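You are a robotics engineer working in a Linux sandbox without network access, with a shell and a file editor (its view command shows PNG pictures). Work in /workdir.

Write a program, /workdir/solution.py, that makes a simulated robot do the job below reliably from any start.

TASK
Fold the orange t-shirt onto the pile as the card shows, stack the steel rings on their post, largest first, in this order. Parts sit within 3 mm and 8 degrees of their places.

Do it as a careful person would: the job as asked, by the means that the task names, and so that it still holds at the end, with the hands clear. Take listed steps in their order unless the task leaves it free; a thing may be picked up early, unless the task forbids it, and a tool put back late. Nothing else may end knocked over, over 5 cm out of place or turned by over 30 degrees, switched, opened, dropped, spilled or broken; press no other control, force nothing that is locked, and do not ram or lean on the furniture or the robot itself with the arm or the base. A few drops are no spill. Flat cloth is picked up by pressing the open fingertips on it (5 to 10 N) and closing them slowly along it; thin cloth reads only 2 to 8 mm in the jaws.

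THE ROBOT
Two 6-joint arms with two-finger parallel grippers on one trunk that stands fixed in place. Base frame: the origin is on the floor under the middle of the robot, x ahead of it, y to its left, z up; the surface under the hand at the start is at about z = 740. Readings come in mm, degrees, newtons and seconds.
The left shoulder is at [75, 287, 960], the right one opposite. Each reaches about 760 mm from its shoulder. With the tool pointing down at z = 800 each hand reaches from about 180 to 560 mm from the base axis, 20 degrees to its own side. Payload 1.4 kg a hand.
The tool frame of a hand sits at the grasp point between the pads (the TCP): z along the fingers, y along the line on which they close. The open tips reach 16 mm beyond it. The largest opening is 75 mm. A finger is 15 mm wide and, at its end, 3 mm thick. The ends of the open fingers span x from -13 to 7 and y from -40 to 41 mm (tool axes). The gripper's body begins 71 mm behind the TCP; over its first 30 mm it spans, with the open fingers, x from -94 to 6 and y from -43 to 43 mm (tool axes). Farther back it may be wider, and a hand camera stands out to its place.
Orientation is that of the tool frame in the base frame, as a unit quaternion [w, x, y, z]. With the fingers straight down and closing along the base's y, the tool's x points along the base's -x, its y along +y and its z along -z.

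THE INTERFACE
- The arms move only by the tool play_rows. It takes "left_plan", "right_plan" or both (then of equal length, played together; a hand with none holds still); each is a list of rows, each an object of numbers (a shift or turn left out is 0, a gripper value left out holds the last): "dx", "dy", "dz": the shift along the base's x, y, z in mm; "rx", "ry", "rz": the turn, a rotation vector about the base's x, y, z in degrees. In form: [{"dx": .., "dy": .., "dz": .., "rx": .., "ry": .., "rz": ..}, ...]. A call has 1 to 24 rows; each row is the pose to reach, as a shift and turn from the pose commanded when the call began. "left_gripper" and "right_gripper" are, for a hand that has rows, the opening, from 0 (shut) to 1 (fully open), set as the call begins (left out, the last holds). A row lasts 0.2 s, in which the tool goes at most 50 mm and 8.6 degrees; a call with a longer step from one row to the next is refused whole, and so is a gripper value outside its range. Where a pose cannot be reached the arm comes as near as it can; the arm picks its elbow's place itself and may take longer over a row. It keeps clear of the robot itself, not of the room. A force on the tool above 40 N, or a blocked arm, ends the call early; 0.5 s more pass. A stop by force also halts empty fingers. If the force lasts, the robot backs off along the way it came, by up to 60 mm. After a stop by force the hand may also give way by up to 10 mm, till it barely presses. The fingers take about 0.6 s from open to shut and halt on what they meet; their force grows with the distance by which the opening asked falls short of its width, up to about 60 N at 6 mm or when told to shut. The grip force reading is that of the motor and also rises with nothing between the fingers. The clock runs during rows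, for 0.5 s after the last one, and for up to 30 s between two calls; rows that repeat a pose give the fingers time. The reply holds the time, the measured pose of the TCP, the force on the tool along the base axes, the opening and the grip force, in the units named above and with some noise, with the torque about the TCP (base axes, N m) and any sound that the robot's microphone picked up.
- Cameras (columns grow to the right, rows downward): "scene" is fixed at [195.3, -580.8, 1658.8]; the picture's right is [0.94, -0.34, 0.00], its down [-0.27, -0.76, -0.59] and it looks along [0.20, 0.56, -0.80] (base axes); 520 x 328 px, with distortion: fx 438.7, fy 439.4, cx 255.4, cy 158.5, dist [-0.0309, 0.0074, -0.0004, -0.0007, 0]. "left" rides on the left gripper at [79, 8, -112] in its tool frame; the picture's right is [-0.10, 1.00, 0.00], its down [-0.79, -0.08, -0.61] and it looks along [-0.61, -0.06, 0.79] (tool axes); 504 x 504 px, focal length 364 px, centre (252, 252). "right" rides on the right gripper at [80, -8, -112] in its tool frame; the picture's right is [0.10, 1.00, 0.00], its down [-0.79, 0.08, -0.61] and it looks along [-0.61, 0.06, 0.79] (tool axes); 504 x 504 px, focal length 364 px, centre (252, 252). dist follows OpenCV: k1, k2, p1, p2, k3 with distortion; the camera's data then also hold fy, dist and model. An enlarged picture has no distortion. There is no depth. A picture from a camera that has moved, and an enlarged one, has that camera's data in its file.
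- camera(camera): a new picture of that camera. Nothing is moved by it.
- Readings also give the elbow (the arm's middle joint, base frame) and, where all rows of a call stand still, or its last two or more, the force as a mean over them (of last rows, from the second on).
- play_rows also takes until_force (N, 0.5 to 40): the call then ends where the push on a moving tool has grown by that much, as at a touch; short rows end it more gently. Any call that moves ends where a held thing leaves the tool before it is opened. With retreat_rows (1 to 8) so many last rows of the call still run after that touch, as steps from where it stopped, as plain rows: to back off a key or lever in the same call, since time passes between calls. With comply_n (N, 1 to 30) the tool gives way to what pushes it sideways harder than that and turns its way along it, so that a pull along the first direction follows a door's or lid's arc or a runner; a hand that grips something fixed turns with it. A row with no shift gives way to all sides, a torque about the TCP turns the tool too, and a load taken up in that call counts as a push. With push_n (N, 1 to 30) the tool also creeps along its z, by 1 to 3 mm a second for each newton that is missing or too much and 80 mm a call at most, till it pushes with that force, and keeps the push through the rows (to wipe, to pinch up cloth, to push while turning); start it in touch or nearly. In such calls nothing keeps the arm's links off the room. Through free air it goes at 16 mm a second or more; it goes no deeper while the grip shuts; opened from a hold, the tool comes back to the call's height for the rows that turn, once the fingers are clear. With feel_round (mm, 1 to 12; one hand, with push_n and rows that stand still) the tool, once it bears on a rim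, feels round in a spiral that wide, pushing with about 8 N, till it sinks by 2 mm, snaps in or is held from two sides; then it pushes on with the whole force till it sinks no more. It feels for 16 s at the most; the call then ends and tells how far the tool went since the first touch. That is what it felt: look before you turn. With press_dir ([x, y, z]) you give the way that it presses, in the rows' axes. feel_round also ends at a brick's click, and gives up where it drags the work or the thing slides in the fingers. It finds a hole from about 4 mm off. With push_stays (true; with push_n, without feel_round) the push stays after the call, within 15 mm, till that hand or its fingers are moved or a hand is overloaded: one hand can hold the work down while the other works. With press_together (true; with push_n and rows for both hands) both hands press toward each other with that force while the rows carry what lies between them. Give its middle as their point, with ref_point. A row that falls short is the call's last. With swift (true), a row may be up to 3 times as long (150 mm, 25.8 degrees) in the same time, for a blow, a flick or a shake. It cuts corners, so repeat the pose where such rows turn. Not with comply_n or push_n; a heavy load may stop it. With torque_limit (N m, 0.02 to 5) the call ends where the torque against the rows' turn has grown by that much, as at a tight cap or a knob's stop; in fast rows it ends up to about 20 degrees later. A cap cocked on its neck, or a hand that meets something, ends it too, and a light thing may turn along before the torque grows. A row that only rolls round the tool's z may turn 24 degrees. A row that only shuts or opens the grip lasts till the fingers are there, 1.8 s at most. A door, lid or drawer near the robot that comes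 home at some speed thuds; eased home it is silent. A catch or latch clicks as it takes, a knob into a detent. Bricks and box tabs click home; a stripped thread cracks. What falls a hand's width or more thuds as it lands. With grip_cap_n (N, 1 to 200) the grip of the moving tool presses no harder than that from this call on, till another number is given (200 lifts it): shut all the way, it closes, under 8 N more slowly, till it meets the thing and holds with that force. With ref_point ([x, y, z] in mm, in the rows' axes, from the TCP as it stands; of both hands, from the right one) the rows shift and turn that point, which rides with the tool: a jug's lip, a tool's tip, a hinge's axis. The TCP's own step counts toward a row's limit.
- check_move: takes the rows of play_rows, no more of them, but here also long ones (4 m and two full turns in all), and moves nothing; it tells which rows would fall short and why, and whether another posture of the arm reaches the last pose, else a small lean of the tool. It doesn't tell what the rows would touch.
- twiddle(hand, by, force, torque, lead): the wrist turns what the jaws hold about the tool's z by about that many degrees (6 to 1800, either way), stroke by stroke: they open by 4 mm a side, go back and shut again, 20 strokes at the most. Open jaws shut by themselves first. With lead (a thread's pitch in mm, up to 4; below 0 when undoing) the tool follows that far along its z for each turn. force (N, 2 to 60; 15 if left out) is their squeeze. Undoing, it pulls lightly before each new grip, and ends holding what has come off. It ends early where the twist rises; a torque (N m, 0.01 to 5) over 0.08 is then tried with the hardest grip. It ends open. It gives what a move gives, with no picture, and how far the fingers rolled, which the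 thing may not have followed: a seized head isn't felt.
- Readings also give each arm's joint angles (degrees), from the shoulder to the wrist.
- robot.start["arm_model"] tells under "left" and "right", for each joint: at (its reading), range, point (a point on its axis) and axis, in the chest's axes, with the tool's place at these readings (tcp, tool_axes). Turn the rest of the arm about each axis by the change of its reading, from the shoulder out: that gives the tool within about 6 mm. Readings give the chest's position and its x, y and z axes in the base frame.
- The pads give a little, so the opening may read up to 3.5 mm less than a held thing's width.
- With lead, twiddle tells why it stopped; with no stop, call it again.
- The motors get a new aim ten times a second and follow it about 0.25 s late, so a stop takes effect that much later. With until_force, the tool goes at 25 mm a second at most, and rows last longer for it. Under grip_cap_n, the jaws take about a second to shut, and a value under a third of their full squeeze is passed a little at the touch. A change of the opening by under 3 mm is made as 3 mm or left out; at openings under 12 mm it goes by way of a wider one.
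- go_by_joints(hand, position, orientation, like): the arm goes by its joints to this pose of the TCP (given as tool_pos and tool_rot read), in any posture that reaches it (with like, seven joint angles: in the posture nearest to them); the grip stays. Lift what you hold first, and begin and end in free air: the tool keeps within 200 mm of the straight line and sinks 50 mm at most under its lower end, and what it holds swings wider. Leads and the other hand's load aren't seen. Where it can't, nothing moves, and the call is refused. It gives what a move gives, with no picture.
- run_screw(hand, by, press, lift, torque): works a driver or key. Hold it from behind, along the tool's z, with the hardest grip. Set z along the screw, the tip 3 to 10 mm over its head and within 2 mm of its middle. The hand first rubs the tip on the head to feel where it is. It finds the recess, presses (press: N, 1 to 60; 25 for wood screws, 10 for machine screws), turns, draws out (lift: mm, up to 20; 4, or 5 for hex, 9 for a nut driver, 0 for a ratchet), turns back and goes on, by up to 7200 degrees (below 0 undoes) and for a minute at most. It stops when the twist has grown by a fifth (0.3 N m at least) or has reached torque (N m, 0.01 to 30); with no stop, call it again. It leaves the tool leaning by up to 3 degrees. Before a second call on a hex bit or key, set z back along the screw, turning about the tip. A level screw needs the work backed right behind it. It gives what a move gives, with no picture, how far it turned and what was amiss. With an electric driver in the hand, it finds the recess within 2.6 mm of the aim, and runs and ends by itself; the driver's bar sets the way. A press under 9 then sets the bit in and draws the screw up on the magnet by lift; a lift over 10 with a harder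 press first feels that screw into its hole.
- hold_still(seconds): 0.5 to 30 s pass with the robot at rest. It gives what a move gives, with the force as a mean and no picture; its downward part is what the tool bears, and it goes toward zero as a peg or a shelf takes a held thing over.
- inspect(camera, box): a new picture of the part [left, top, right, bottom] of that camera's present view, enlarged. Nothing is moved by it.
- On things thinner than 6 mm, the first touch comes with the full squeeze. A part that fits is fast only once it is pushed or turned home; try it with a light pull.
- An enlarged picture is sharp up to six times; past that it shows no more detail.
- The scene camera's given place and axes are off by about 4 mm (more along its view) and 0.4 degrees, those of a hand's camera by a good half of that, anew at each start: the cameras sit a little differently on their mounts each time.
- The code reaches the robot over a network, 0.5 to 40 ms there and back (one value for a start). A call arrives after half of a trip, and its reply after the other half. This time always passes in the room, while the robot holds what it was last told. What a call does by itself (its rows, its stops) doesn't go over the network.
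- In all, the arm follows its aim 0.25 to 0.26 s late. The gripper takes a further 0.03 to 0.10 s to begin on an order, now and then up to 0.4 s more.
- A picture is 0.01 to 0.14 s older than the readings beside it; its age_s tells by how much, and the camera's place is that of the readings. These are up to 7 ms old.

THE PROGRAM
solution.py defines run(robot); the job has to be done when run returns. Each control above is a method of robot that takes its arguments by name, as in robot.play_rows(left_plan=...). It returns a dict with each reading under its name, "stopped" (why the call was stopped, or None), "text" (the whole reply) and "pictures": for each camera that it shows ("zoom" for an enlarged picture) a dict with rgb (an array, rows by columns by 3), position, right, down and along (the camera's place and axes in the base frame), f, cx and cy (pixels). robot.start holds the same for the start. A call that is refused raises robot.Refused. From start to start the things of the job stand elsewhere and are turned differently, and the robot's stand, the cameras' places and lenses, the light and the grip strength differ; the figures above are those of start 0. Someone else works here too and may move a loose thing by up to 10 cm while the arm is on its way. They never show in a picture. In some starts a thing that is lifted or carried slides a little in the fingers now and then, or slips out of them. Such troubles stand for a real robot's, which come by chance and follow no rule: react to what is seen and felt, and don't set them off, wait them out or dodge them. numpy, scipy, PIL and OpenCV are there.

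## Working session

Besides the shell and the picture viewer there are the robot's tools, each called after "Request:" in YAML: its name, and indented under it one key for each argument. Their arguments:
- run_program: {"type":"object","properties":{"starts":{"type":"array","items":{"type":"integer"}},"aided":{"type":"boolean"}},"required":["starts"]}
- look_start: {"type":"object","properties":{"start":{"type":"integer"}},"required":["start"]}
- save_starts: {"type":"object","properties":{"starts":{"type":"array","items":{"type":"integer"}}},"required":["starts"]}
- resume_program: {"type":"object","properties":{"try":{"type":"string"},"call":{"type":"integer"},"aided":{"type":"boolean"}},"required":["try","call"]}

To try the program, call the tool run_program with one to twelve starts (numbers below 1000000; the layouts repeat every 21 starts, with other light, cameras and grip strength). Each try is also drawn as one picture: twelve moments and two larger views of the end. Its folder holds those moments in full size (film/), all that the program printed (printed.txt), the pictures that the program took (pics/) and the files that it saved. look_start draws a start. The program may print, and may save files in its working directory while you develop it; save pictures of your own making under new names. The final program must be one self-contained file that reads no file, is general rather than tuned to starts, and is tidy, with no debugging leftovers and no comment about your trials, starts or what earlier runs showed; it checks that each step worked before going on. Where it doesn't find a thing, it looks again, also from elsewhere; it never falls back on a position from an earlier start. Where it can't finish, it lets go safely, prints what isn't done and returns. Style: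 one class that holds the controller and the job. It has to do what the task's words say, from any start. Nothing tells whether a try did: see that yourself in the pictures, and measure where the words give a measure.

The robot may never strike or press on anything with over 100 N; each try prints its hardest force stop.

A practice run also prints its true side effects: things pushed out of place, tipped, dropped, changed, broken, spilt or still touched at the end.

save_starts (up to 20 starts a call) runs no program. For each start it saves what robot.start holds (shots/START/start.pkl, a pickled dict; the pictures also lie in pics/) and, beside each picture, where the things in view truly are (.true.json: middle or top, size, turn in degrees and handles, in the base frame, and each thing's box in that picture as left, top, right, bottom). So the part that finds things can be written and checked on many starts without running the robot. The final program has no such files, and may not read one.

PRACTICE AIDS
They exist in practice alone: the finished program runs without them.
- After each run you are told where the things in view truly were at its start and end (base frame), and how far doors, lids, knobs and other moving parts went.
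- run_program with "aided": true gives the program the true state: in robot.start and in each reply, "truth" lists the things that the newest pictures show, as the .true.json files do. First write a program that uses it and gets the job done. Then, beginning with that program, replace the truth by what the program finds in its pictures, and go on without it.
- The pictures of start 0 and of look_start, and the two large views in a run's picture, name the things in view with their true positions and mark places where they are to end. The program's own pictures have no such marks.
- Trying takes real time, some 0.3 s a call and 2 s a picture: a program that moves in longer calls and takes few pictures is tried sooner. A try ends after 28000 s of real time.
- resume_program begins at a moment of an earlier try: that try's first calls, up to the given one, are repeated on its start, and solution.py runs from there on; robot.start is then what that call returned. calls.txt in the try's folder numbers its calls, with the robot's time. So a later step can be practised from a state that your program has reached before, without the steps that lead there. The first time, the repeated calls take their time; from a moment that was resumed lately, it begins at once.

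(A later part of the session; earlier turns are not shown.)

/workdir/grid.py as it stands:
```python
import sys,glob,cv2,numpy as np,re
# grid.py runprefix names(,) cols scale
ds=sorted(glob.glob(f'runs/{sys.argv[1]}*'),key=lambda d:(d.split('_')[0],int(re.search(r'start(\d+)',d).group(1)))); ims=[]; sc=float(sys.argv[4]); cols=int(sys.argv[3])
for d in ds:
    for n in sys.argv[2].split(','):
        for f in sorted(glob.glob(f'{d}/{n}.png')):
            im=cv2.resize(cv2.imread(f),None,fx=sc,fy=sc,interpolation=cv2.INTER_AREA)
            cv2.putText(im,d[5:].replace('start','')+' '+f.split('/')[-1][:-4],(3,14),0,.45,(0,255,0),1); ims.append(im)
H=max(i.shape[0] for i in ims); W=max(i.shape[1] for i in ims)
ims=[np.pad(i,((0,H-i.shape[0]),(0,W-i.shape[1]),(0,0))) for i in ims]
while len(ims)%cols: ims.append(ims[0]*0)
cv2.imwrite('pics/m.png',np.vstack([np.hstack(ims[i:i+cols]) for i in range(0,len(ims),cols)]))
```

```bash
cd /workdir; python3 grid.py 020 o2,o3,o4,o5 12 0.36; cat runs/020_start504/log.txt | cut -c1-260
```

```text
{'e': 92, 'ef': 92, 'lean': 60, 'h': 280, 't1': 30, 'short': 12, 'drag': 8, 'hem': (36, 6, -8), 'over': 0, 'low': 22, 'open': 34, 'flap': 0, 'bulge': 20, 'arch': 47, 'top': (48, 6, -10), 'force': 12}
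pile [ 288. -175.    3.]
o0 [[185, 127, 2], [182, 460, 2], [527, 550, 3], [533, 45, 3], [618, 298, 2]] top 8.0
  edge -3.0
  [12] down t=23.9 rt=53 | [485.7  77.1 742.9] e[ 3.9 -3.4  9.8] z[ 0.1 -0. ] Fz3.8 o30.0
  [13] shut t=25.3 rt=80 | [495.8  90.4 742.5] e[ 6.8 -3.2  9.5] z[ 0.1 -0. ] Fz4.3 o2.9
  [14] laid t=29.2 rt=167 | [494.  311.1 750.5] e[-1.2  1.8 -2.5] z[ 0.1 -0.8] Fz2.2 o2.8
NOTE 15 {'left hand out of reach, approached as far as the arm can': "row 1 (row 1: the arm can't take that pose from this posture; short by 0.0 mm and 3.0 degrees)"}
  turned -1 [296. 231.] True [[32, -69, 6], [-4, 159, 2], [316, 287, 2], [356, 96, 14], [438, 52, 2]] top 26.0
o1 [[209, 222, 6], [171, 451, 2], [491, 581, 2], [532, 390, 14], [614, 347, 2]] top 26.0
  shirt [181.9 284.1   6.3] fold [83, 85, 83, 85, 84]
  edge 17.7
  [25] down t=45.8 rt=255 | [446.  547.3 740.8] e[-3.4  1.4  7.3] z[-0.  0.] Fz7.2 o30.0
  [26] shut t=46.7 rt=270 | [451.6 537.8 740.4] e[-6.4  4.1  6.9] z[-0.  0.] Fz10.1 o3.8
  [27] laid t=50.8 rt=319 | [500.5 301.5 758.1] e[-0.5 -1.6 -0.9] z[0.1 0.8] Fz1.9 o3.6
  turned 1 [296. 231.] True [[14, -63, 6], [12, 79, 7], [346, -54, 13], [346, 3, 21], [423, -41, 2]] top 43.0
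NOTE 33 {'left hand out of reach, approached as far as the arm can': 'row 2 (row 2: joint 4 at its end (1 is at the shoulder); short by 26.0 mm and 3.0 degrees)'}
o2 [[203, 223, 6], [186, 365, 7], [532, 268, 13], [526, 325, 21], [607, 289, 2]] top 43.0
  box [385.4 295.2  -1.6] [425.4 179.1] ends [-226.5  222.2] L [88, 92, 0, 0, 85] R [98, 90, 84, 88, 96]
  [39] down t=73.7 rt=415 | [399.4 295.2 744.5] e[0.5 0.4 8.1] z[ 0. -0.] Fz8.1 o74.6
o3 [[252, 181, 6], [255, 321, 6], [594, 210, 12], [585, 268, 21], [667, 237, 2]] top 43.0
  box [453.3 237.9  -2.9] [428.4 181.7] ends [-218.1  225.5] L [93, 0, 0, 90, 92] R [90, 92, 91, 90, 90]
CHECK hem 43
  edge -8.0
  edge 2.6
  [52] down t=101.4 rt=558 | [260.2 312.5 744.6] e[-2.4 -1.3  2.7] z[ 0.1 -0.5] Fz13.9 o36.0 | [245.9 179.2 749.9] e[ 1.7 -0.7 12. ] z[0.1 0.4] Fz12.4 o36.0
  [54] shut t=103.7 rt=610 | [284.4 311.4 746.1] e[ 4.  -1.5  4.2] z[ 0.1 -0.5] Fz8.5 o5.5 | [262.  189.5 750.1] e[ 0.  10.5 12.2] z[0.2 0.5] Fz2.8 o3.7
  [57] carried t=107.0 rt=689 | [ 282.1  314.  1021.6] e[-0.7  0.5 -1.4] z[ 0.4 -0.4] Fz-2.4 o5.0 | [ 274.6  187.2 1016.4] e[-1.7  0.5 -6.6] z[0.4 0.5] Fz-1.5 o3.6
  [58] carried t=110.9 rt=762 | [453.8 304.1 786.4] e[-1.8 -0.5 -3.6] z[-0.1 -0.5] Fz-0.2 o5.0 | [451.  177.5 789.6] e[ 2.  -0.3 -0.4] z[0.2 0.5] Fz0.5 o3.5
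  farthest 1.2
  farthest -4.1
  [61] laid t=112.2 rt=794 | [473.9 304.2 760.5] e[-0.1  0.5  0.5] z[-0.1 -0.4] Fz1.0 o5.2 | [469.9 181.1 769.5] e[2.4 4.3 9.5] z[0.2 0.6] Fz1.6 o3.5
  laid [[236, -54, 24], [229, 79, 27], [190, -30, 9], [182, 29, 18], [262, -4, 2]] top 48.0
  freed [[267, -44, 15], [253, 83, 16], [189, -30, 10], [182, 29, 19], [262, -4, 2]] top 48.0
o4 [[504, 191, 15], [497, 319, 16], [427, 209, 10], [423, 269, 19], [501, 231, 2]] top 48.0
  box [397.1 231.   -0.9] [204.6 179.3] ends [-106.   117.7] L [90, 92, 0, 0, 0] R [88, 87, 92, 93, 95]
  [74] down t=130.6 rt=912 | [395.7 232.5 744.3] e[ 1.9  0.9 11. ] z[-0. -0.] Fz12.2 o74.9
o5 [[262, 281, 15], [257, 151, 18], [334, 256, 9], [334, 194, 17], [258, 239, 2]] top 46.0
  box [353.  227.8  -1.6] [207.7 190.6] ends [-114.3  106.8] L [100, 98, 94, 0, 0] R [103, 97, 93, 95, 98]
CHECK turn 81
  turn (array([244.3, 230.8,  -1.6]), np.float64(219.1656677483847))
  edge -0.3
  edge 0.0
  [88] down t=161.1 rt=1172 | [259.7 293.1 745.9] e[-4.2 -1.2  5. ] z[ 0.1 -0.5] Fz19.2 o48.4 | [257.9 166.4 750.7] e[ 0.8  7.3 25.4] z[0.2 0.5] Fz17.8 o47.4
STOP 89 stopped in row 1 (left hand): the held thing left the tool; the commanded pose is now the measured one
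  [91] shut t=165.3 rt=1257 | [293.9 290.9 745.5] e[ 6.4 -2.7  4.6] z[ 0.2 -0.5] Fz13.8 o4.1 | [287.5 179.7 749.9] e[ 6.8 21.3 24.6] z[0.2 0.5] Fz10.3 o7.4
  [94] carried t=167.2 rt=1292 | [333.1 293.7 811. ] e[ 0.   1.9 -1. ] z[ 0.1 -0.5] Fz-1.0 o4.0 | [330.8 176.4 809.8] e[ 0.9 -0.2 -2.2] z[0.2 0.4] Fz-1.1 o4.9
  behind 0.0
  behind 0.0
  [97] carried t=169.3 rt=1333 | [378.2 293.7 997.4] e[ 0.2  3.2 -5.8] z[ 0.4 -0.4] Fz-1.1 o3.8 | [371.6 175.3 999.4] e[-3.2  0.1 -3.8] z[0.4 0.5] Fz-0.9 o4.9
  [98] carried t=174.4 rt=1405 | [ 165.3 -115.7  998.4] e[-2.   2.1 -4.7] z[ 0.4 -0.5] Fz-1.5 o3.8 | [ 170.1 -233.4  998.7] e[-3.1 -0.5 -4.5] z[0.3 0.5] Fz-1.0 o4.9
  hang [[-121, 70, 258], [-125, -65, 277], [-90, 40, 172], [-118, 60, 128], [-128, 83, 216]] top 285.0
  [102] carried t=179.1 rt=1494 | [ 363.7 -106.3  799.3] e[ 6.6  1.6 -4.7] z[-0.4 -0.6] Fz-0.2 o3.8 | [ 370.5 -223.3  799.9] e[ 7.4 -0.3 -4.1] z[-0.4  0.4] Fz0.7 o4.8
  [102] laid t=179.1 rt=1494 | [ 363.7 -106.3  799.3] e[ 6.6  1.6 -4.7] z[-0.4 -0.6] Fz-0.2 o3.8 | [ 370.5 -223.3  799.9] e[ 7.4 -0.3 -4.1] z[-0.4  0.4] Fz0.7 o4.8
  laid [[83, 67, 71], [91, -64, 73], [-35, 111, 61], [-96, 106, 53], [-45, 173, 16]] top 87.0
  freed [[110, 53, 57], [120, -59, 44], [-35, 111, 61], [-96, 106, 53], [-46, 173, 15]] top 87.0
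RESULT rect [[-92, -24], [121, -81], [132, 72], [-118, 147]] own [[110, 53, 56], [120, -59, 44], [-35, 111, 61], [-96, 106, 53], [-46, 173, 15]] top 87.0
```

View /workdir/pics/m.png

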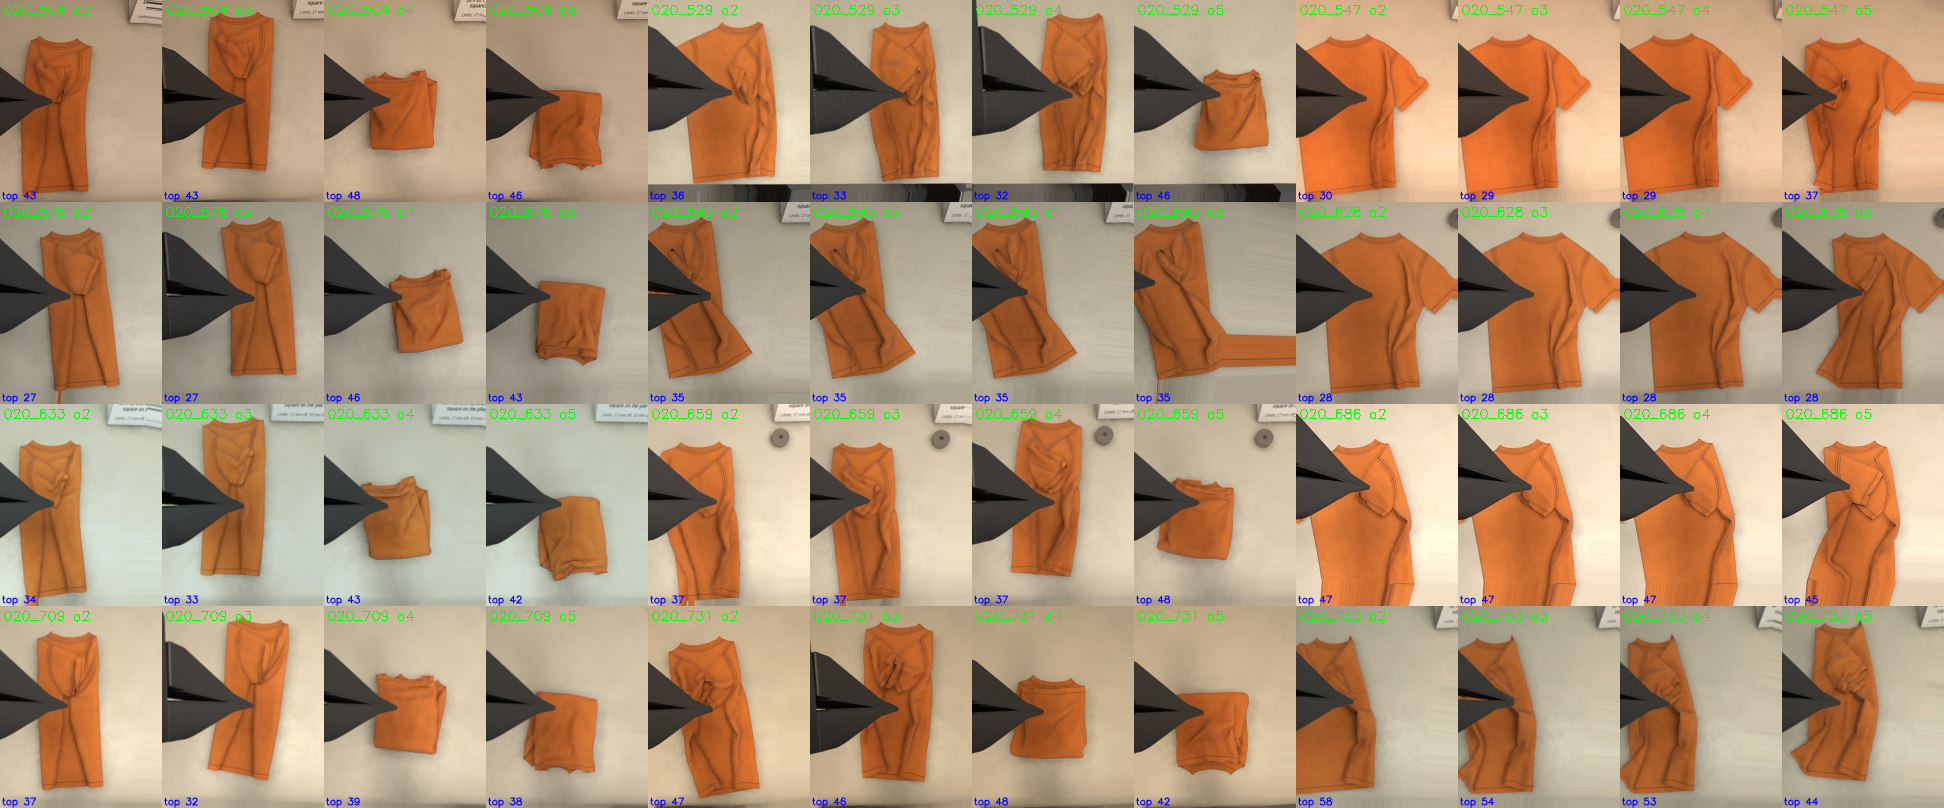

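```bash
cd /workdir; for s in 578 633 709 731 529; do echo == $s; head -1 runs/020_start$s/log.txt | cut -c100-; sed -n '/CHECK turn/,$p' runs/020_start$s/log.txt | cut -c1-230; done; mkdir -p /tmp/g; python3 - <<'E'
import cv2,numpy as np
rows=[]
for s in (504,578,633,709,731):
    ims=[]
    for n in ('t0','t1','hang','t2','res'):
        im=cv2.imread(f'runs/020_start{s}/{n}.png')
        if im is None: im=np.zeros((400,300,3),np.uint8)
        im=cv2.resize(im,None,fx=380/im.shape[0],fy=380/im.shape[0],interpolation=cv2.INTER_AREA)
        cv2.putText(im,f'{s} {n}',(3,14),0,.5,(0,255,0),1); ims.append(im)
    rows.append(np.hstack(ims))
W=max(r.shape[1] for r in rows)
cv2.imwrite('pics/m.png',np.vstack([np.pad(r,((0,0),(0,W-r.shape[1]),(0,0))) for r in rows]))
E
```

```text
== 578
er': 0, 'low': 22, 'open': 22, 'flap': 0, 'bulge': 20, 'arch': 47, 'top': (42, 4, -14), 'force': 16}
CHECK turn 77
  turn (array([269.1, 230.3,  -6.7]), np.float64(220.39859710065394))
  edge -23.0
  edge -5.1
  [86] down t=161.5 rt=1279 | [319.6 281.5 751.3] e[ 6.5 -7.9 14.1] z[ 0.2 -0.5] Fz23.0 o41.3 | [273.6 156.8 758.8] e[-4.3  3.2 32.1] z[0.3 0.4] Fz22.0 o41.7
STOP 89 stopped in row 2 (right hand): the force on the tool passed its limit at 40 N (the readings are from after the stop); the commanded pose is now the measured one
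  [89] shut t=164.9 rt=1341 | [343.  280.1 748.4] e[0. 0. 0.] z[ 0.2 -0.5] Fz3.7 o5.9 | [267.1 161.5 756.4] e[0. 0. 0.] z[0.2 0.5] Fz4.3 o0.0
RESULT rect [[-74, 672], [-49, 466], [15, 473], [64, 605]] own [[5, 549, 217], [6, 486, 114], [-19, 592, 126], [15, 571, 92], [-29, 508, 162]] top 241.0
== 633
er': 0, 'low': 14, 'open': 22, 'flap': 0, 'bulge': 20, 'arch': 47, 'top': (58, 6, -14), 'force': 12}
CHECK turn 86
  turn (array([251.8, 213.4,   1.6]), np.float64(224.28237666040525))
  edge -1.1
  edge -10.0
  [93] down t=188.0 rt=1334 | [264.1 276.8 747.9] e[-8.8 -1.3  4.6] z[ 0.2 -0.5] Fz32.5 o57.7 | [289.1 161.8 750. ] e[ 6.9 18.4 21.6] z[0.2 0.5] Fz7.1 o57.7
STOP 94 stopped in row 1 (left hand): the force on the tool passed its limit at 40 N (the readings are from after the stop); the commanded pose is now the measured one
STOP 96 stopped in row 2 (left hand): the force on the tool passed its limit at 41 N (the readings are from after the stop); the commanded pose is now the measured one
  [96] shut t=191.1 rt=1391 | [252.2 276.8 743.5] e[0. 0. 0.] z[ 0.1 -0.5] Fz8.2 o1.7 | [311.2 161.4 746.2] e[0. 0. 0.] z[0.2 0.5] Fz1.5 o4.9
  [99] carried t=192.9 rt=1426 | [350.  283.6 810.8] e[ 3.   2.2 -1.2] z[ 0.2 -0.4] Fz-0.8 o1.7 | [349.3 157.9 811.9] e[-1.  -2.6 -0.1] z[0.2 0.5] Fz-1.0 o4.9
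  behind 0.0
  behind 0.01
  [102] carried t=195.4 rt=1465 | [393.1 284.2 992.9] e[ 1.1  1.5 -5.3] z[ 0.4 -0.4] Fz-2.0 o1.7 | [393.4 162.2 987.6] e[ -1.9   0.5 -10.7] z[0.3 0.5] Fz-2.1 o4.9
  [103] carried t=200.4 rt=1542 | [180.4 -73.3 994.2] e[ 0.5  2.3 -4.1] z[ 0.4 -0.5] Fz-1.0 o1.7 | [ 173.3 -197.1  995.8] e[-6.6 -0.4 -2.5] z[0.4 0.5] Fz1.2 o4.9
  hang [[-130, 40, 197], [-132, -59, 270], [-9, 106, 46], [-129, 96, 21], [-68, 168, 2]] top 287.0
STOP 107 stopped in row 16 (left hand): the held thing left the tool; the commanded pose is now the measured one
  [107] carried t=205.1 rt=1630 | [346.7 -72.  820.2] e[0. 0. 0.] z[-0.3 -0.5] Fz-0.4 o0.0 | [ 344.5 -198.1  821.7] e[0. 0. 0.] z[-0.3  0.4] Fz-0.5 o4.9
  [107] laid t=205.1 rt=1630 | [346.7 -72.  820.2] e[0. 0. 0.] z[-0.3 -0.5] Fz-0.4 o0.0 | [ 344.5 -198.1  821.7] e[0. 0. 0.] z[-0.3  0.4] Fz-0.5 o4.9
  laid [[-19, 51, 68], [49, -63, 86], [-8, 104, 50], [-131, 98, 29], [-70, 166, 2]] top 105.0
  freed [[-18, 51, 67], [70, -56, 64], [-8, 104, 50], [-131, 98, 29], [-69, 166, 2]] top 105.0
RESULT rect [[-154, 143], [-53, -74], [93, -68], [19, 172]] own [[-18, 51, 67], [70, -55, 64], [-8, 104, 50], [-131, 98, 29], [-69, 166, 2]] top 105.0
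== 709
er': 0, 'low': 14, 'open': 34, 'flap': 0, 'bulge': 20, 'arch': 47, 'top': (48, 6, -18), 'force': 12}
CHECK turn 76
  turn (array([253.8, 250. ,  -4.5]), np.float64(216.74129542733925))
  edge -6.2
  edge -3.7
STOP 83 stopped in row 5 (left hand): the force on the tool passed its limit at 40 N (the readings are from after the stop); the commanded pose is now the measured one
  [85] down t=152.4 rt=1142 | [277.7 312.9 753.6] e[-0.   1.1  5.4] z[ 0.2 -0.4] Fz19.2 o47.7 | [268.5 185.2 752.7] e[-0.2 -0.4 22.2] z[0.3 0.4] Fz12.4 o47.9
  [88] shut t=156.6 rt=1211 | [302.7 310.8 751.6] e[2.2 0.8 3.4] z[ 0.2 -0.5] Fz2.8 o3.0 | [295.5 199.  752.7] e[ 4.1 15.2 22.2] z[0.3 0.5] Fz4.3 o6.1
  [91] carried t=158.3 rt=1247 | [344.3 309.9 816.5] e[-1.5  0.6  4.5] z[ 0.2 -0.5] Fz-0.9 o2.9 | [337.8 192.7 813.7] e[ 1.2 -1.   1.7] z[0.3 0.4] Fz-1.9 o4.8
  behind 0.0
  behind 0.0
  [94] carried t=160.3 rt=1287 | [ 392.2  307.9 1001.2] e[1.5 2.1 0.5] z[ 0.3 -0.5] Fz-0.8 o2.9 | [ 381.8  188.1 1002.8] e[ 0.4 -2.   2.1] z[0.4 0.5] Fz-0.7 o4.8
  [95] carried t=165.7 rt=1359 | [ 175.9 -144.9 1006.2] e[-3.5 -5.3  5.4] z[ 0.3 -0.6] Fz-2.2 o2.9 | [ 178.9 -253.1 1000.9] e[-2.6  2.4  0.2] z[0.3 0.5] Fz-2.6 o4.8
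  hang [[-116, 59, 268], [-130, -75, 278], [-92, 46, 182], [-113, -46, 196], [-113, 30, 249]] top 287.0
  [99] carried t=170.7 rt=1470 | [ 368.8 -140.2  802.7] e[ 0.4 -3.9  6.7] z[-0.4 -0.7] Fz1.3 o2.9 | [ 374.9 -252.1  801.3] e[4.6 0.1 5.3] z[-0.4  0.4] Fz2.3 o4.6
  [99] laid t=170.7 rt=1470 | [ 368.8 -140.2  802.7] e[ 0.4 -3.9  6.7] z[-0.4 -0.7] Fz1.3 o2.9 | [ 374.9 -252.1  801.3] e[4.6 0.1 5.3] z[-0.4  0.4] Fz2.3 o4.6
  laid [[84, 56, 75], [86, -75, 79], [9, 43, 51], [21, -46, 63], [74, 27, 60]] top 88.0
  freed [[114, 48, 48], [116, -71, 32], [12, 44, 51], [27, -45, 64], [86, 28, 62]] top 83.0
RESULT rect [[-82, 67], [-76, -99], [132, -81], [122, 77]] own [[114, 48, 48], [116, -71, 32], [12, 44, 51], [27, -45, 64], [86, 28, 62]] top 83.0
  [114] down t=199.0 rt=1596 | [ 356.7 -204.1  789.2] e[-0.3 -1.1  4.2] z[-0. -0.] Fz3.9 o75.0
  pat 60 0 41.0
  [118] down t=203.4 rt=1658 | [ 293.7 -207.2  793. ] e[-3.3 -3.2  6.8] z[-0. -0.] Fz6.8 o74.9
  pat 0 0 37.0
  [122] down t=207.6 rt=1712 | [ 224.4 -165.   790.1] e[-1.8 -4.8  3.1] z[-0. -0.] Fz3.9 o75.0
  pat -70 45 37.0
  [126] down t=211.8 rt=1755 | [ 224.5 -251.9  790.1] e[-3.3 -1.7  2.6] z[-0.  0.] Fz2.6 o74.9
  pat -70 -45 37.0
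  [130] down t=216.3 rt=1789 | [ 294.1 -249.7  790.4] e[-3.7 -0.7  3.9] z[-0. -0.] Fz4.5 o75.0
  pat 0 -45 37.0
  [134] down t=220.5 rt=1832 | [ 293.  -161.2  790.6] e[-3.2 -2.1  4.8] z[-0. -0.] Fz4.2 o74.9
  pat 0 45 37.0
  [139] down t=225.9 rt=1877 | [ 362.2 -158.2  785.4] e[ 1.2 -0.2  4.6] z[-0.  0.] Fz3.4 o74.9
  pat 65 45 37.0
  [143] down t=230.3 rt=1908 | [ 363.6 -248.9  788.6] e[ 0.8 -1.   3.5] z[-0.  0.] Fz3.0 o75.0
  pat 65 -45 37.0
RESULT rect [[-82, 68], [-72, -94], [131, -80], [122, 78]] own [[114, 48, 47], [115, -71, 30], [14, 45, 51], [31, -43, 61], [86, 31, 61]] top 79.0
== 731
er': 0, 'low': 14, 'open': 22, 'flap': 60, 'bulge': 10, 'arch': 42, 'top': (58, 6, -14), 'force': 12}
CHECK turn 103
  turn (array([247.5, 234. ,  -0.5]), np.float64(227.20510664378165))
  edge -6.8
  edge -11.7
  [111] down t=190.6 rt=1488 | [272.5 299.5 750.8] e[-4.   1.8  7.6] z[ 0.2 -0.5] Fz27.4 o57.6 | [277.6 166.5 761.2] e[ 0.2  4.2 25.7] z[0.2 0.5] Fz18.6 o58.0
  [114] shut t=194.8 rt=1575 | [318.6 298.6 752.6] e[13.9  1.1  9.4] z[ 0.3 -0.5] Fz8.1 o4.5 | [311.3 182.6 758.6] e[ 5.8 20.6 23.1] z[0.2 0.5] Fz5.3 o3.4
  [117] carried t=196.5 rt=1629 | [348.8 303.  816.3] e[3.7 2.6 4.3] z[ 0.2 -0.5] Fz-1.4 o4.3 | [345.8 183.9 815. ] e[1.7 3.6 3. ] z[0.2 0.5] Fz-1.3 o3.4
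  behind 0.0
  behind 0.0
  [120] carried t=198.7 rt=1678 | [ 392.4  303.3 1002.9] e[2.3 3.2 1.7] z[ 0.4 -0.5] Fz-2.0 o4.3 | [ 389.5  179.9 1001.6] e[ 0.4 -0.   0.4] z[0.4 0.6] Fz-1.4 o3.4
  [121] carried t=203.6 rt=1741 | [ 178.1  -77.  1000.4] e[-0.3  2.5 -0.8] z[ 0.3 -0.6] Fz-2.4 o4.3 | [ 167.4 -199.6 1001. ] e[-2.6 -0.3 -0.2] z[0.4 0.4] Fz0.9 o3.4
  hang [[-123, 55, 248], [-77, 106, 70], [-74, -1, 144], [-92, 22, 162], [-130, 29, 245]] top 265.0
  [125] carried t=208.3 rt=1803 | [372.3 -92.  802.4] e[10.3  0.3  6.4] z[-0.4 -0.6] Fz2.5 o4.3 | [ 355.3 -212.6  793.9] e[ 1.6 -0.4 -2.1] z[-0.4  0.5] Fz0.6 o3.4
  [125] laid t=208.3 rt=1803 | [372.3 -92.  802.4] e[10.3  0.3  6.4] z[-0.4 -0.6] Fz2.5 o4.3 | [ 355.3 -212.6  793.9] e[ 1.6 -0.4 -2.1] z[-0.4  0.5] Fz0.6 o3.4
  laid [[71, 49, 70], [-72, 100, 16], [-44, -13, 60], [-29, 14, 62], [60, 28, 74]] top 93.0
  freed [[87, 45, 56], [-72, 100, 15], [-45, -13, 60], [-30, 13, 62], [83, 22, 48]] top 93.0
RESULT rect [[-105, 103], [-66, -84], [78, -55], [97, 105]] own [[87, 45, 56], [-72, 100, 15], [-45, -13, 60], [-30, 13, 62], [83, 22, 48]] top 93.0
  [141] down t=240.1 rt=1944 | [ 355.2 -156.9  785.8] e[0.5 2.4 5.2] z[0. 0.] Fz5.2 o74.5
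  pat 60 0 51.0
  [145] down t=244.7 rt=1976 | [ 292.7 -153.7  789.2] e[-2.3  1.3  3.4] z[-0.  0.] Fz4.3 o74.5
  pat 0 0 47.0
  [149] down t=249.2 rt=2014 | [ 224.5 -107.4  793.1] e[-3.9 -2.1  6.8] z[-0. -0.] Fz8.7 o74.5
  pat -70 45 45.0
  [154] down t=254.3 rt=2060 | [ 217.6 -196.7  788.2] e[-4.4 -1.7  2.5] z[-0. -0.] Fz4.9 o74.5
  pat -70 -45 45.0
  [160] down t=260.7 rt=2104 | [ 290.9 -199.6  783.4] e[-0.9  0.3  4. ] z[-0.  0.] Fz5.8 o74.7
  pat 0 -45 43.0
  [164] down t=265.1 rt=2135 | [ 293.7 -111.9  791. ] e[-4.4 -1.8  5.9] z[-0. -0.] Fz5.9 o74.5
  pat 0 45 43.0
  [169] down t=270.6 rt=2172 | [ 362.8 -115.1  786.7] e[ 0.3 -0.1  5.7] z[0. 0.] Fz6.4 o74.5
  pat 65 45 43.0
  [175] down t=276.9 rt=2213 | [ 358.4 -204.   780.7] e[1.7 0.4 5. ] z[0. 0.] Fz4.1 o74.5
  pat 65 -45 43.0
RESULT rect [[-108, 104], [-66, -81], [79, -55], [98, 107]] own [[86, 46, 53], [-70, 100, 14], [-43, -13, 61], [-30, 14, 59], [85, 26, 47]] top 85.0
== 529
er': 0, 'low': 22, 'open': 34, 'flap': 60, 'bulge': 10, 'arch': 42, 'top': (48, 6, -18), 'force': 12}
CHECK turn 113
  turn (array([255.3, 239. ,  -4.5]), np.float64(231.77302961888086))
  edge -15.0
  edge -7.4
  [121] down t=201.5 rt=1395 | [285.9 299.9 749.9] e[-5.4 -0.4  7. ] z[ 0.2 -0.5] Fz29.3 o48.1 | [277.4 171.5 761. ] e[ 6.4  5.7 25.2] z[0.3 0.4] Fz16.8 o47.8
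STOP 122 stopped in row 1 (right hand): the force on the tool passed its limit at 40 N (the readings are from after the stop); the commanded pose is now the measured one
STOP 123 stopped in row 1 (left hand): the force on the tool passed its limit at 40 N (the readings are from after the stop); the commanded pose is now the measured one
STOP 124 stopped in row 2 (left hand): the force on the tool passed its limit at 40 N (the readings are from after the stop); the commanded pose is now the measured one
  [124] shut t=204.5 rt=1444 | [287.5 298.9 744.5] e[0. 0. 0.] z[ 0.2 -0.5] Fz3.8 o1.9 | [290.9 181.2 761.7] e[0. 0. 0.] z[0.3 0.5] Fz1.2 o2.7
  [127] carried t=206.2 rt=1470 | [347.4 296.9 812.6] e[0.4 0.7 0.6] z[ 0.3 -0.5] Fz-2.1 o1.9 | [335.7 177.  811.9] e[-1.8  1.4 -0.1] z[0.3 0.4] Fz-1.5 o2.7
  behind 0.18
  behind 0.0
  [130] carried t=208.8 rt=1512 | [ 392.1  294.1 1014.5] e[ 0.2  1.5 -1.3] z[ 0.3 -0.5] Fz-2.0 o1.9 | [ 380.   170.7 1019.6] e[-2.4 -1.3  3.8] z[0.4 0.5] Fz-1.2 o2.7
  [131] carried t=214.0 rt=1580 | [ 213.6 -177.1 1013.2] e[-0.3  1.3 -2.5] z[ 0.4 -0.6] Fz-1.5 o1.9 | [ 214.7 -299.2 1014.4] e[-5.6  0.1 -1.4] z[0.4 0.4] Fz-2.3 o2.7
  hang [[-153, 60, 224], [-144, -19, 249], [-165, -13, 123], [-125, -27, 135], [-142, -111, 185]] top 284.0
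  [135] carried t=218.9 rt=1659 | [ 410.3 -167.9  802.8] e[ 0.2  0.3 -1.2] z[-0.1 -0.7] Fz-0.3 o1.9 | [ 415.6 -289.9  802.6] e[-0.8 -0.9 -1.4] z[-0.2  0.4] Fz-0.2 o2.7
  [135] laid t=218.9 rt=1659 | [ 410.3 -167.9  802.8] e[ 0.2  0.3 -1.2] z[-0.1 -0.7] Fz-0.3 o1.9 | [ 415.6 -289.9  802.6] e[-0.8 -0.9 -1.4] z[-0.2  0.4] Fz-0.2 o2.7
  laid [[27, 59, 69], [61, -19, 60], [-43, 14, 96], [-48, -20, 66], [-12, -108, 76]] top 112.0
  freed [[30, 60, 69], [64, -15, 46], [-44, 14, 95], [-50, -21, 67], [-16, -110, 78]] top 108.0
RESULT rect [[-112, 48], [-80, -110], [104, -63], [97, 76]] own [[30, 60, 69], [64, -15, 46], [-44, 14, 95], [-50, -21, 67], [-16, -110, 78]] top 108.0[ WARN:0@0.070] global loadsave.cpp:275 findDecoder imread_('runs/020_start578/t1.png'): can't open/read file: check file path/integrity
[ WARN:0@0.072] global loadsave.cpp:275 findDecoder imread_('runs/020_start578/hang.png'): can't open/read file: check file path/integrity
[ WARN:0@0.075] global loadsave.cpp:275 findDecoder imread_('runs/020_start578/t2.png'): can't open/read file: check file path/integrity
```

View /workdir/pics/m.png

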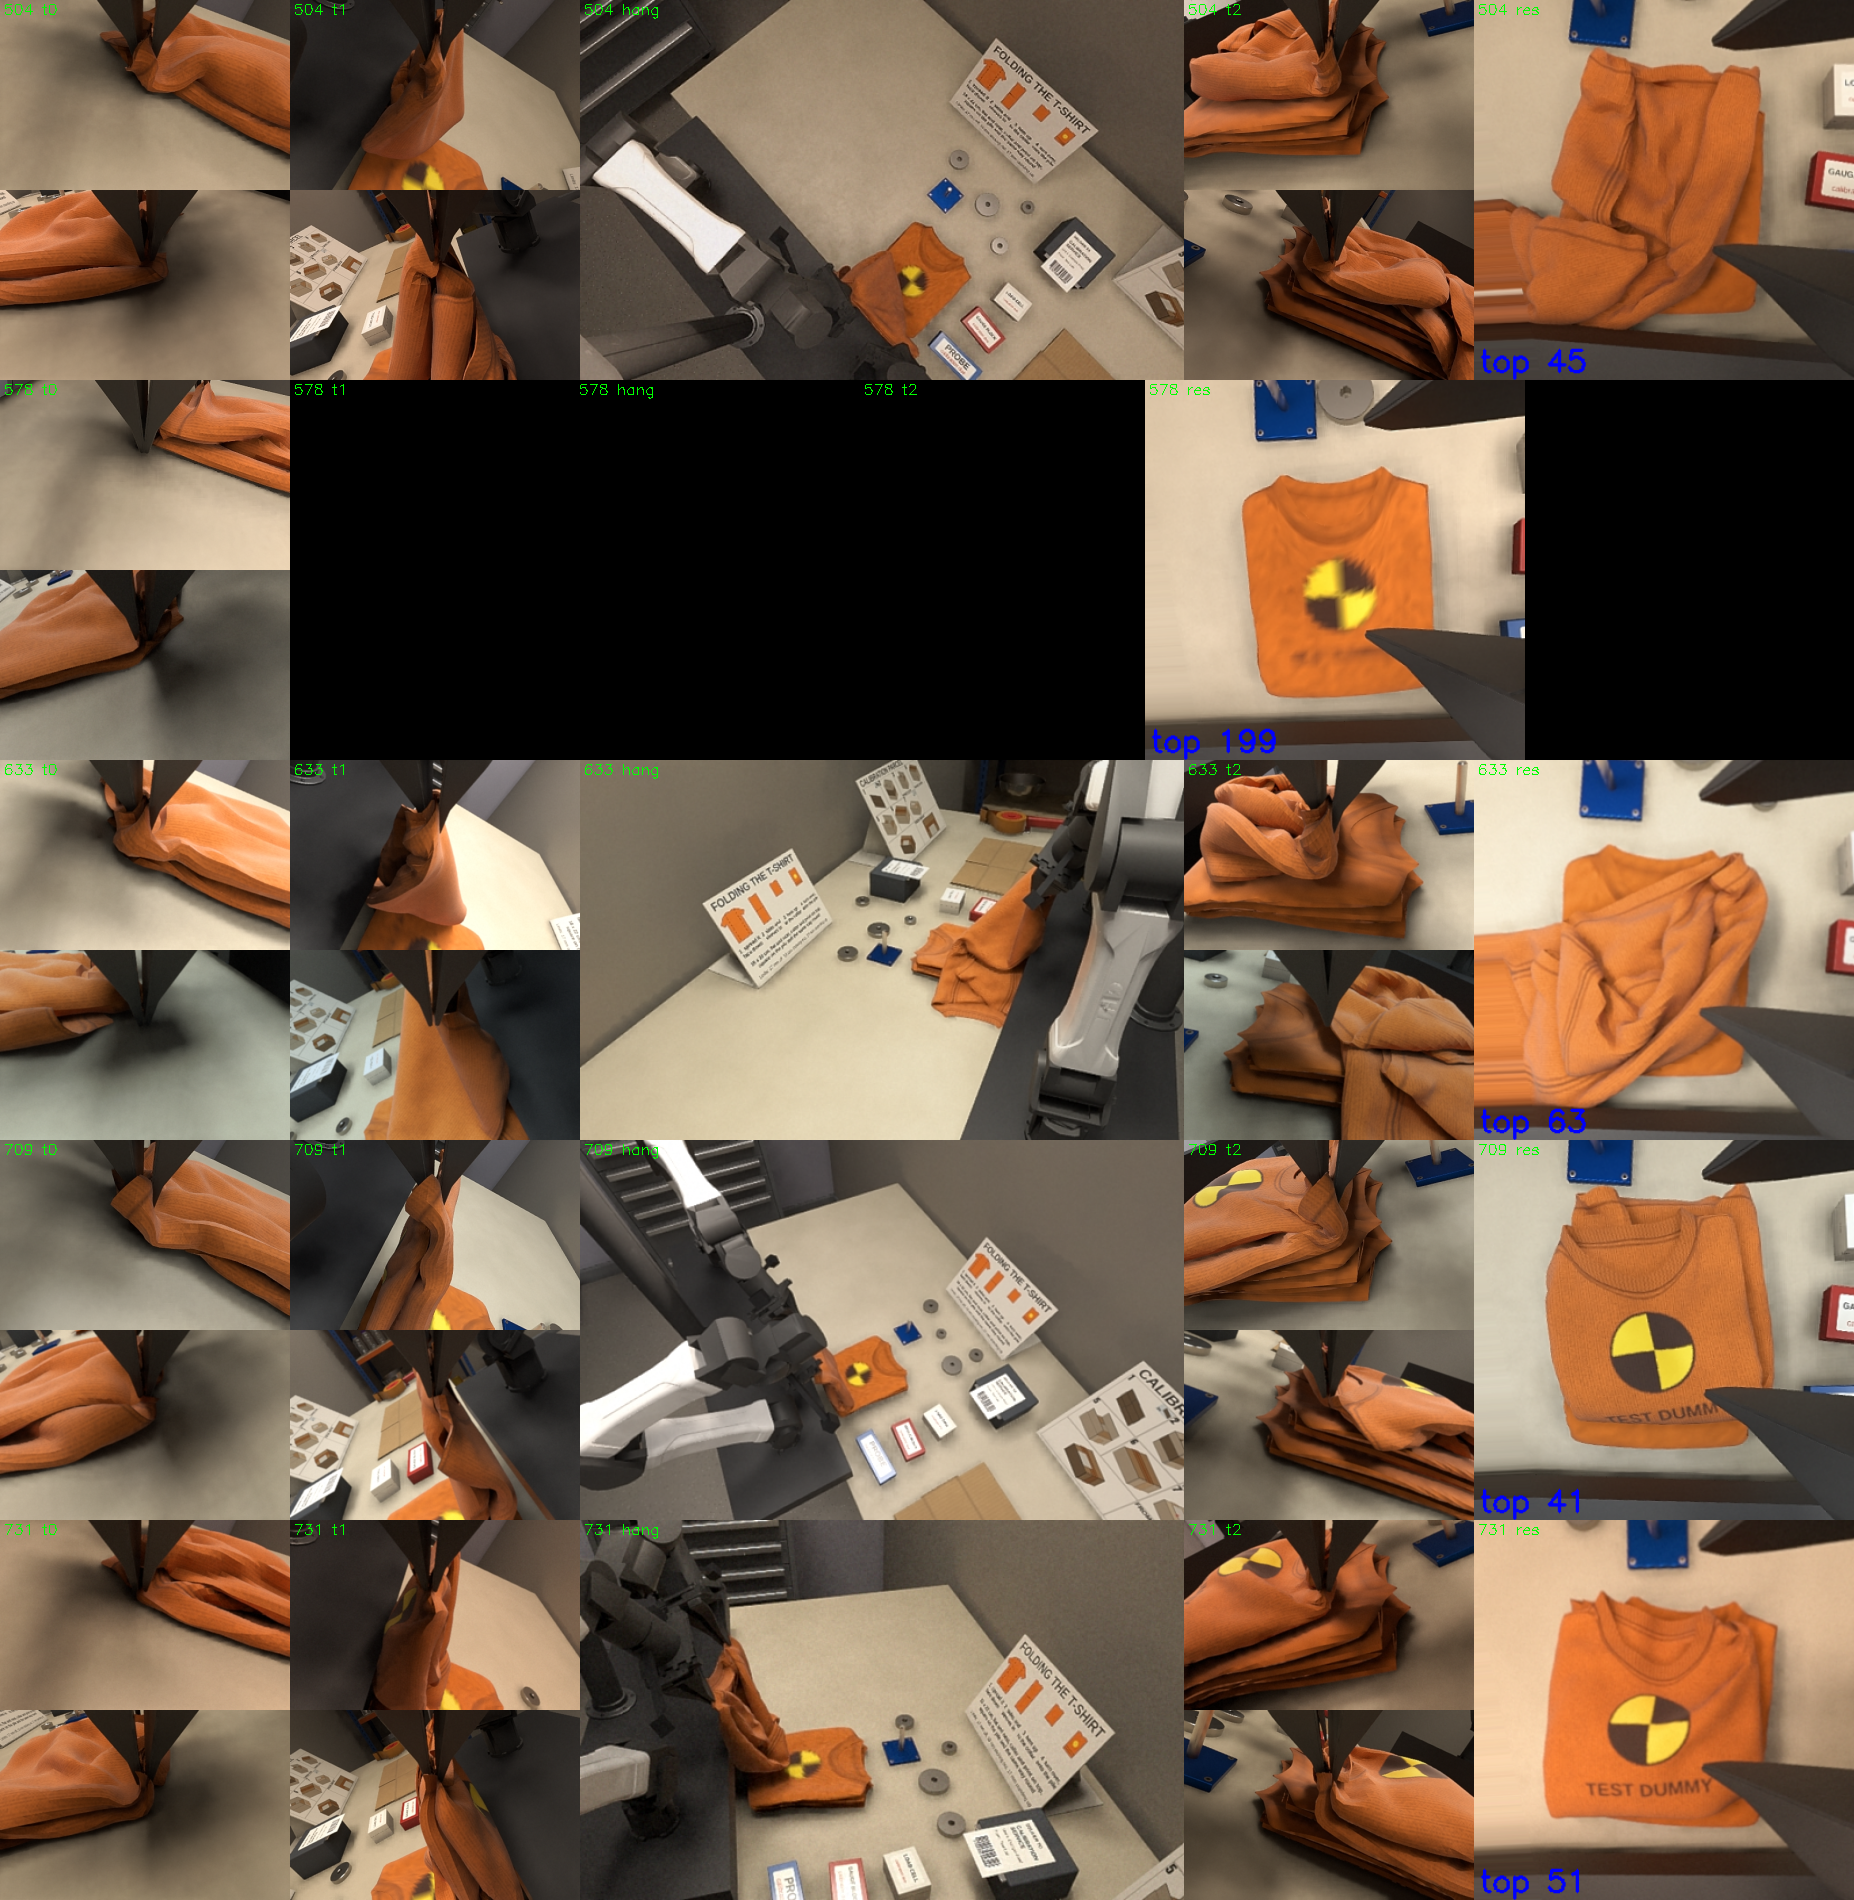

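```bash
cd /workdir; python3 - <<'E'
import cv2,numpy as np
rows=[]
for s in (504,578,633,709):
    ims=[]
    for n in ('o1','o3','h0','h2','h3','o4'):
        im=cv2.imread(f'runs/020_start{s}/{n}.png')
        im=cv2.resize(im,None,fx=430/im.shape[0],fy=430/im.shape[0],interpolation=cv2.INTER_AREA)
        cv2.putText(im,f'{s} {n}',(3,14),0,.5,(0,255,0),1); ims.append(im)
    rows.append(np.hstack(ims))
W=max(r.shape[1] for r in rows)
cv2.imwrite('pics/m.png',np.vstack([np.pad(r,((0,0),(0,W-r.shape[1]),(0,0))) for r in rows]))
E
for s in 578 633 709; do echo == $s; sed -n '/CHECK hem/,/CHECK turn/p' runs/020_start$s/log.txt | cut -c1-200 | grep -v carried; done
```

```text
== 578
CHECK hem 40
  edge None
  edge 0.7
  [48] down t=98.9 rt=594 | [228.2 231.1 744.4] e[-7.   1.6  2.4] z[ 0.1 -0.4] Fz33.1 o36.3 | [242.5  99.2 755.1] e[-2.   2.9 10.9] z[0.1 0.5] Fz15.8 o35.9
STOP 49 stopped in row 1 (left hand): the force on the tool passed its limit at 46 N (the readings are from after the stop); the commanded pose is now the measured one
  [50] shut t=101.2 rt=649 | [253.2 227.2 745.9] e[ 0.3 -3.8  3.9] z[ 0.2 -0.5] Fz10.9 o3.1 | [261.  106.  755.6] e[-1.3  8.2 11.4] z[0.1 0.5] Fz5.1 o3.9
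  farthest 4.3
  farthest 0.9
  [57] laid t=109.9 rt=834 | [443.  245.9 761.2] e[-15.3  -0.1   1.2] z[-0.3 -0.5] Fz3.0 o3.1 | [464.9 119.4 767.9] e[-3.6 -1.5  7.9] z[0.  0.5] Fz1.9 o3.9
  laid [[229, -68, 23], [222, 67, 9], [181, -66, 10], [176, -15, 16], [261, -3, 2]] top 46.0
  freed [[280, -55, 23], [253, 64, 21], [199, -70, 11], [190, -18, 16], [275, 1, 2]] top 46.0
o4 [[513, 130, 23], [476, 248, 21], [433, 109, 11], [420, 160, 16], [503, 187, 2]] top 46.0
  box [402.8 169.7  11.2] [206.2 178.3] ends [-105.2  111.7] L [94, 90, 89, 0, 0] R [90, 91, 91, 89, 88]
  [72] down t=134.2 rt=996 | [400.8 169.2 744.7] e[ 1.7 -1.9 12.5] z[-0.  0.] Fz11.8 o74.9
o5 [[276, 271, 17], [291, 151, 23], [365, 279, 11], [363, 226, 14], [276, 226, 2]] top 43.0
  box [377.  217.7  -6.7] [210.6 171.7] ends [-114.7  108.2] L [87, 85, 89, 0, 0] R [88, 85, 86, 86, 87]
CHECK turn 77
== 633
CHECK hem 40
  edge -4.5
  edge -7.0
  [48] down t=100.7 rt=619 | [248.6 320.4 744.9] e[-3.4 -1.1  2.9] z[ 0.1 -0.4] Fz15.8 o36.0 | [253.9 193.2 744.1] e[ 3.1  6.5 10.6] z[0.1 0.5] Fz7.5 o36.0
  [50] shut t=102.5 rt=662 | [275.8 318.5 745.9] e[ 6.  -2.7  3.9] z[ 0.1 -0.5] Fz6.4 o4.1 | [270.9 199.3 747.3] e[ 2.2 12.9 13.8] z[0.1 0.5] Fz3.5 o5.2
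  farthest -20.1
  farthest -17.3
  [57] laid t=111.3 rt=858 | [452.6 317.4 760.6] e[2.8 0.2 0.6] z[-0.1 -0.5] Fz1.9 o3.8 | [450.1 197.6 764.1] e[2.5 3.6 4.1] z[0.2 0.6] Fz1.9 o4.9
  laid [[216, -51, 22], [219, 68, 26], [163, -61, 15], [171, 54, 7], [245, -9, 2]] top 47.0
  freed [[267, -37, 26], [255, 73, 15], [162, -61, 16], [171, 54, 8], [244, -9, 2]] top 43.0
o4 [[501, 213, 26], [491, 325, 15], [396, 191, 16], [407, 307, 8], [479, 242, 2]] top 43.0
  box [384.8 245.    4.4] [204.7 172.7] ends [-105.   118.2] L [87, 88, 93, 0, 0] R [86, 86, 90, 90, 89]
  [71] down t=138.5 rt=1008 | [383.  244.8 748.3] e[ 1.2 -0.7 14.2] z[-0.  0.] Fz16.2 o74.2
o5 [[241, 243, 22], [252, 133, 12], [347, 266, 14], [337, 149, 7], [264, 216, 2]] top 42.0
  box [341.1 213.3   6.9] [213.  180.6] ends [-115.9  111.1] L [82, 95, 92, 88, 0] R [91, 92, 94, 92, 89]
  [80] down t=160.4 rt=1236 | [340.  214.  749.7] e[ 0.8  0.  13.9] z[0. 0.] Fz14.6 o74.2
o6 [[263, 254, 21], [264, 145, 12], [372, 268, 14], [351, 152, 7], [285, 226, 2]] top 42.0
  box [362.2 216.5   1.6] [213.9 181.7] ends [-116.   110.3] L [80, 94, 92, 0, 0] R [91, 92, 94, 93, 90]
CHECK turn 86
== 709
CHECK hem 40
  edge -1.0
  edge 8.1
  [48] down t=93.6 rt=491 | [260.8 300.  746.7] e[-2.4 -0.5  4.9] z[ 0.1 -0.5] Fz19.3 o35.9 | [234.5 171.  748.9] e[ 0.5  2.2 14.7] z[0.2 0.4] Fz12.6 o35.9
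  [50] shut t=95.5 rt=524 | [284.5 292.9 748. ] e[ 3.7 -5.   6.2] z[ 0.1 -0.5] Fz13.0 o4.0 | [252.7 181.2 749.1] e[ 1.  15.  14.9] z[0.2 0.5] Fz4.8 o3.2
  farthest 7.3
  farthest 0.5
  [57] laid t=103.9 rt=732 | [486.7 265.5 762. ] e[2.1 0.1 2. ] z[-0.1 -0.4] Fz1.9 o3.6 | [470.5 149.1 766.1] e[3.4 1.6 6.1] z[0.1 0.6] Fz0.7 o3.0
  laid [[237, -41, 25], [241, 79, 24], [198, -48, 17], [195, 41, 5], [265, -20, 2]] top 43.0
  freed [[270, -41, 19], [257, 85, 18], [198, -47, 18], [194, 41, 6], [265, -19, 2]] top 39.0
o4 [[502, 157, 19], [508, 284, 18], [430, 161, 18], [439, 250, 6], [501, 179, 2]] top 39.0
  box [407.7 211.8  -7.2] [203.3 179.9] ends [-103.3  113.8] L [90, 0, 0, 0, 0] R [86, 88, 92, 94, 93]
  [70] down t=121.6 rt=838 | [408.3 209.1 747.2] e[ 4.1 -3.6 14.6] z[ 0. -0.] Fz10.4 o74.5
o5 [[267, 284, 17], [262, 156, 21], [342, 280, 18], [330, 189, 6], [270, 262, 2]] top 38.0
  box [359.6 241.6  -4.5] [207.1 190.1] ends [-111.9  107. ] L [97, 97, 94, 0, 0] R [101, 94, 95, 96, 96]
CHECK turn 76
```

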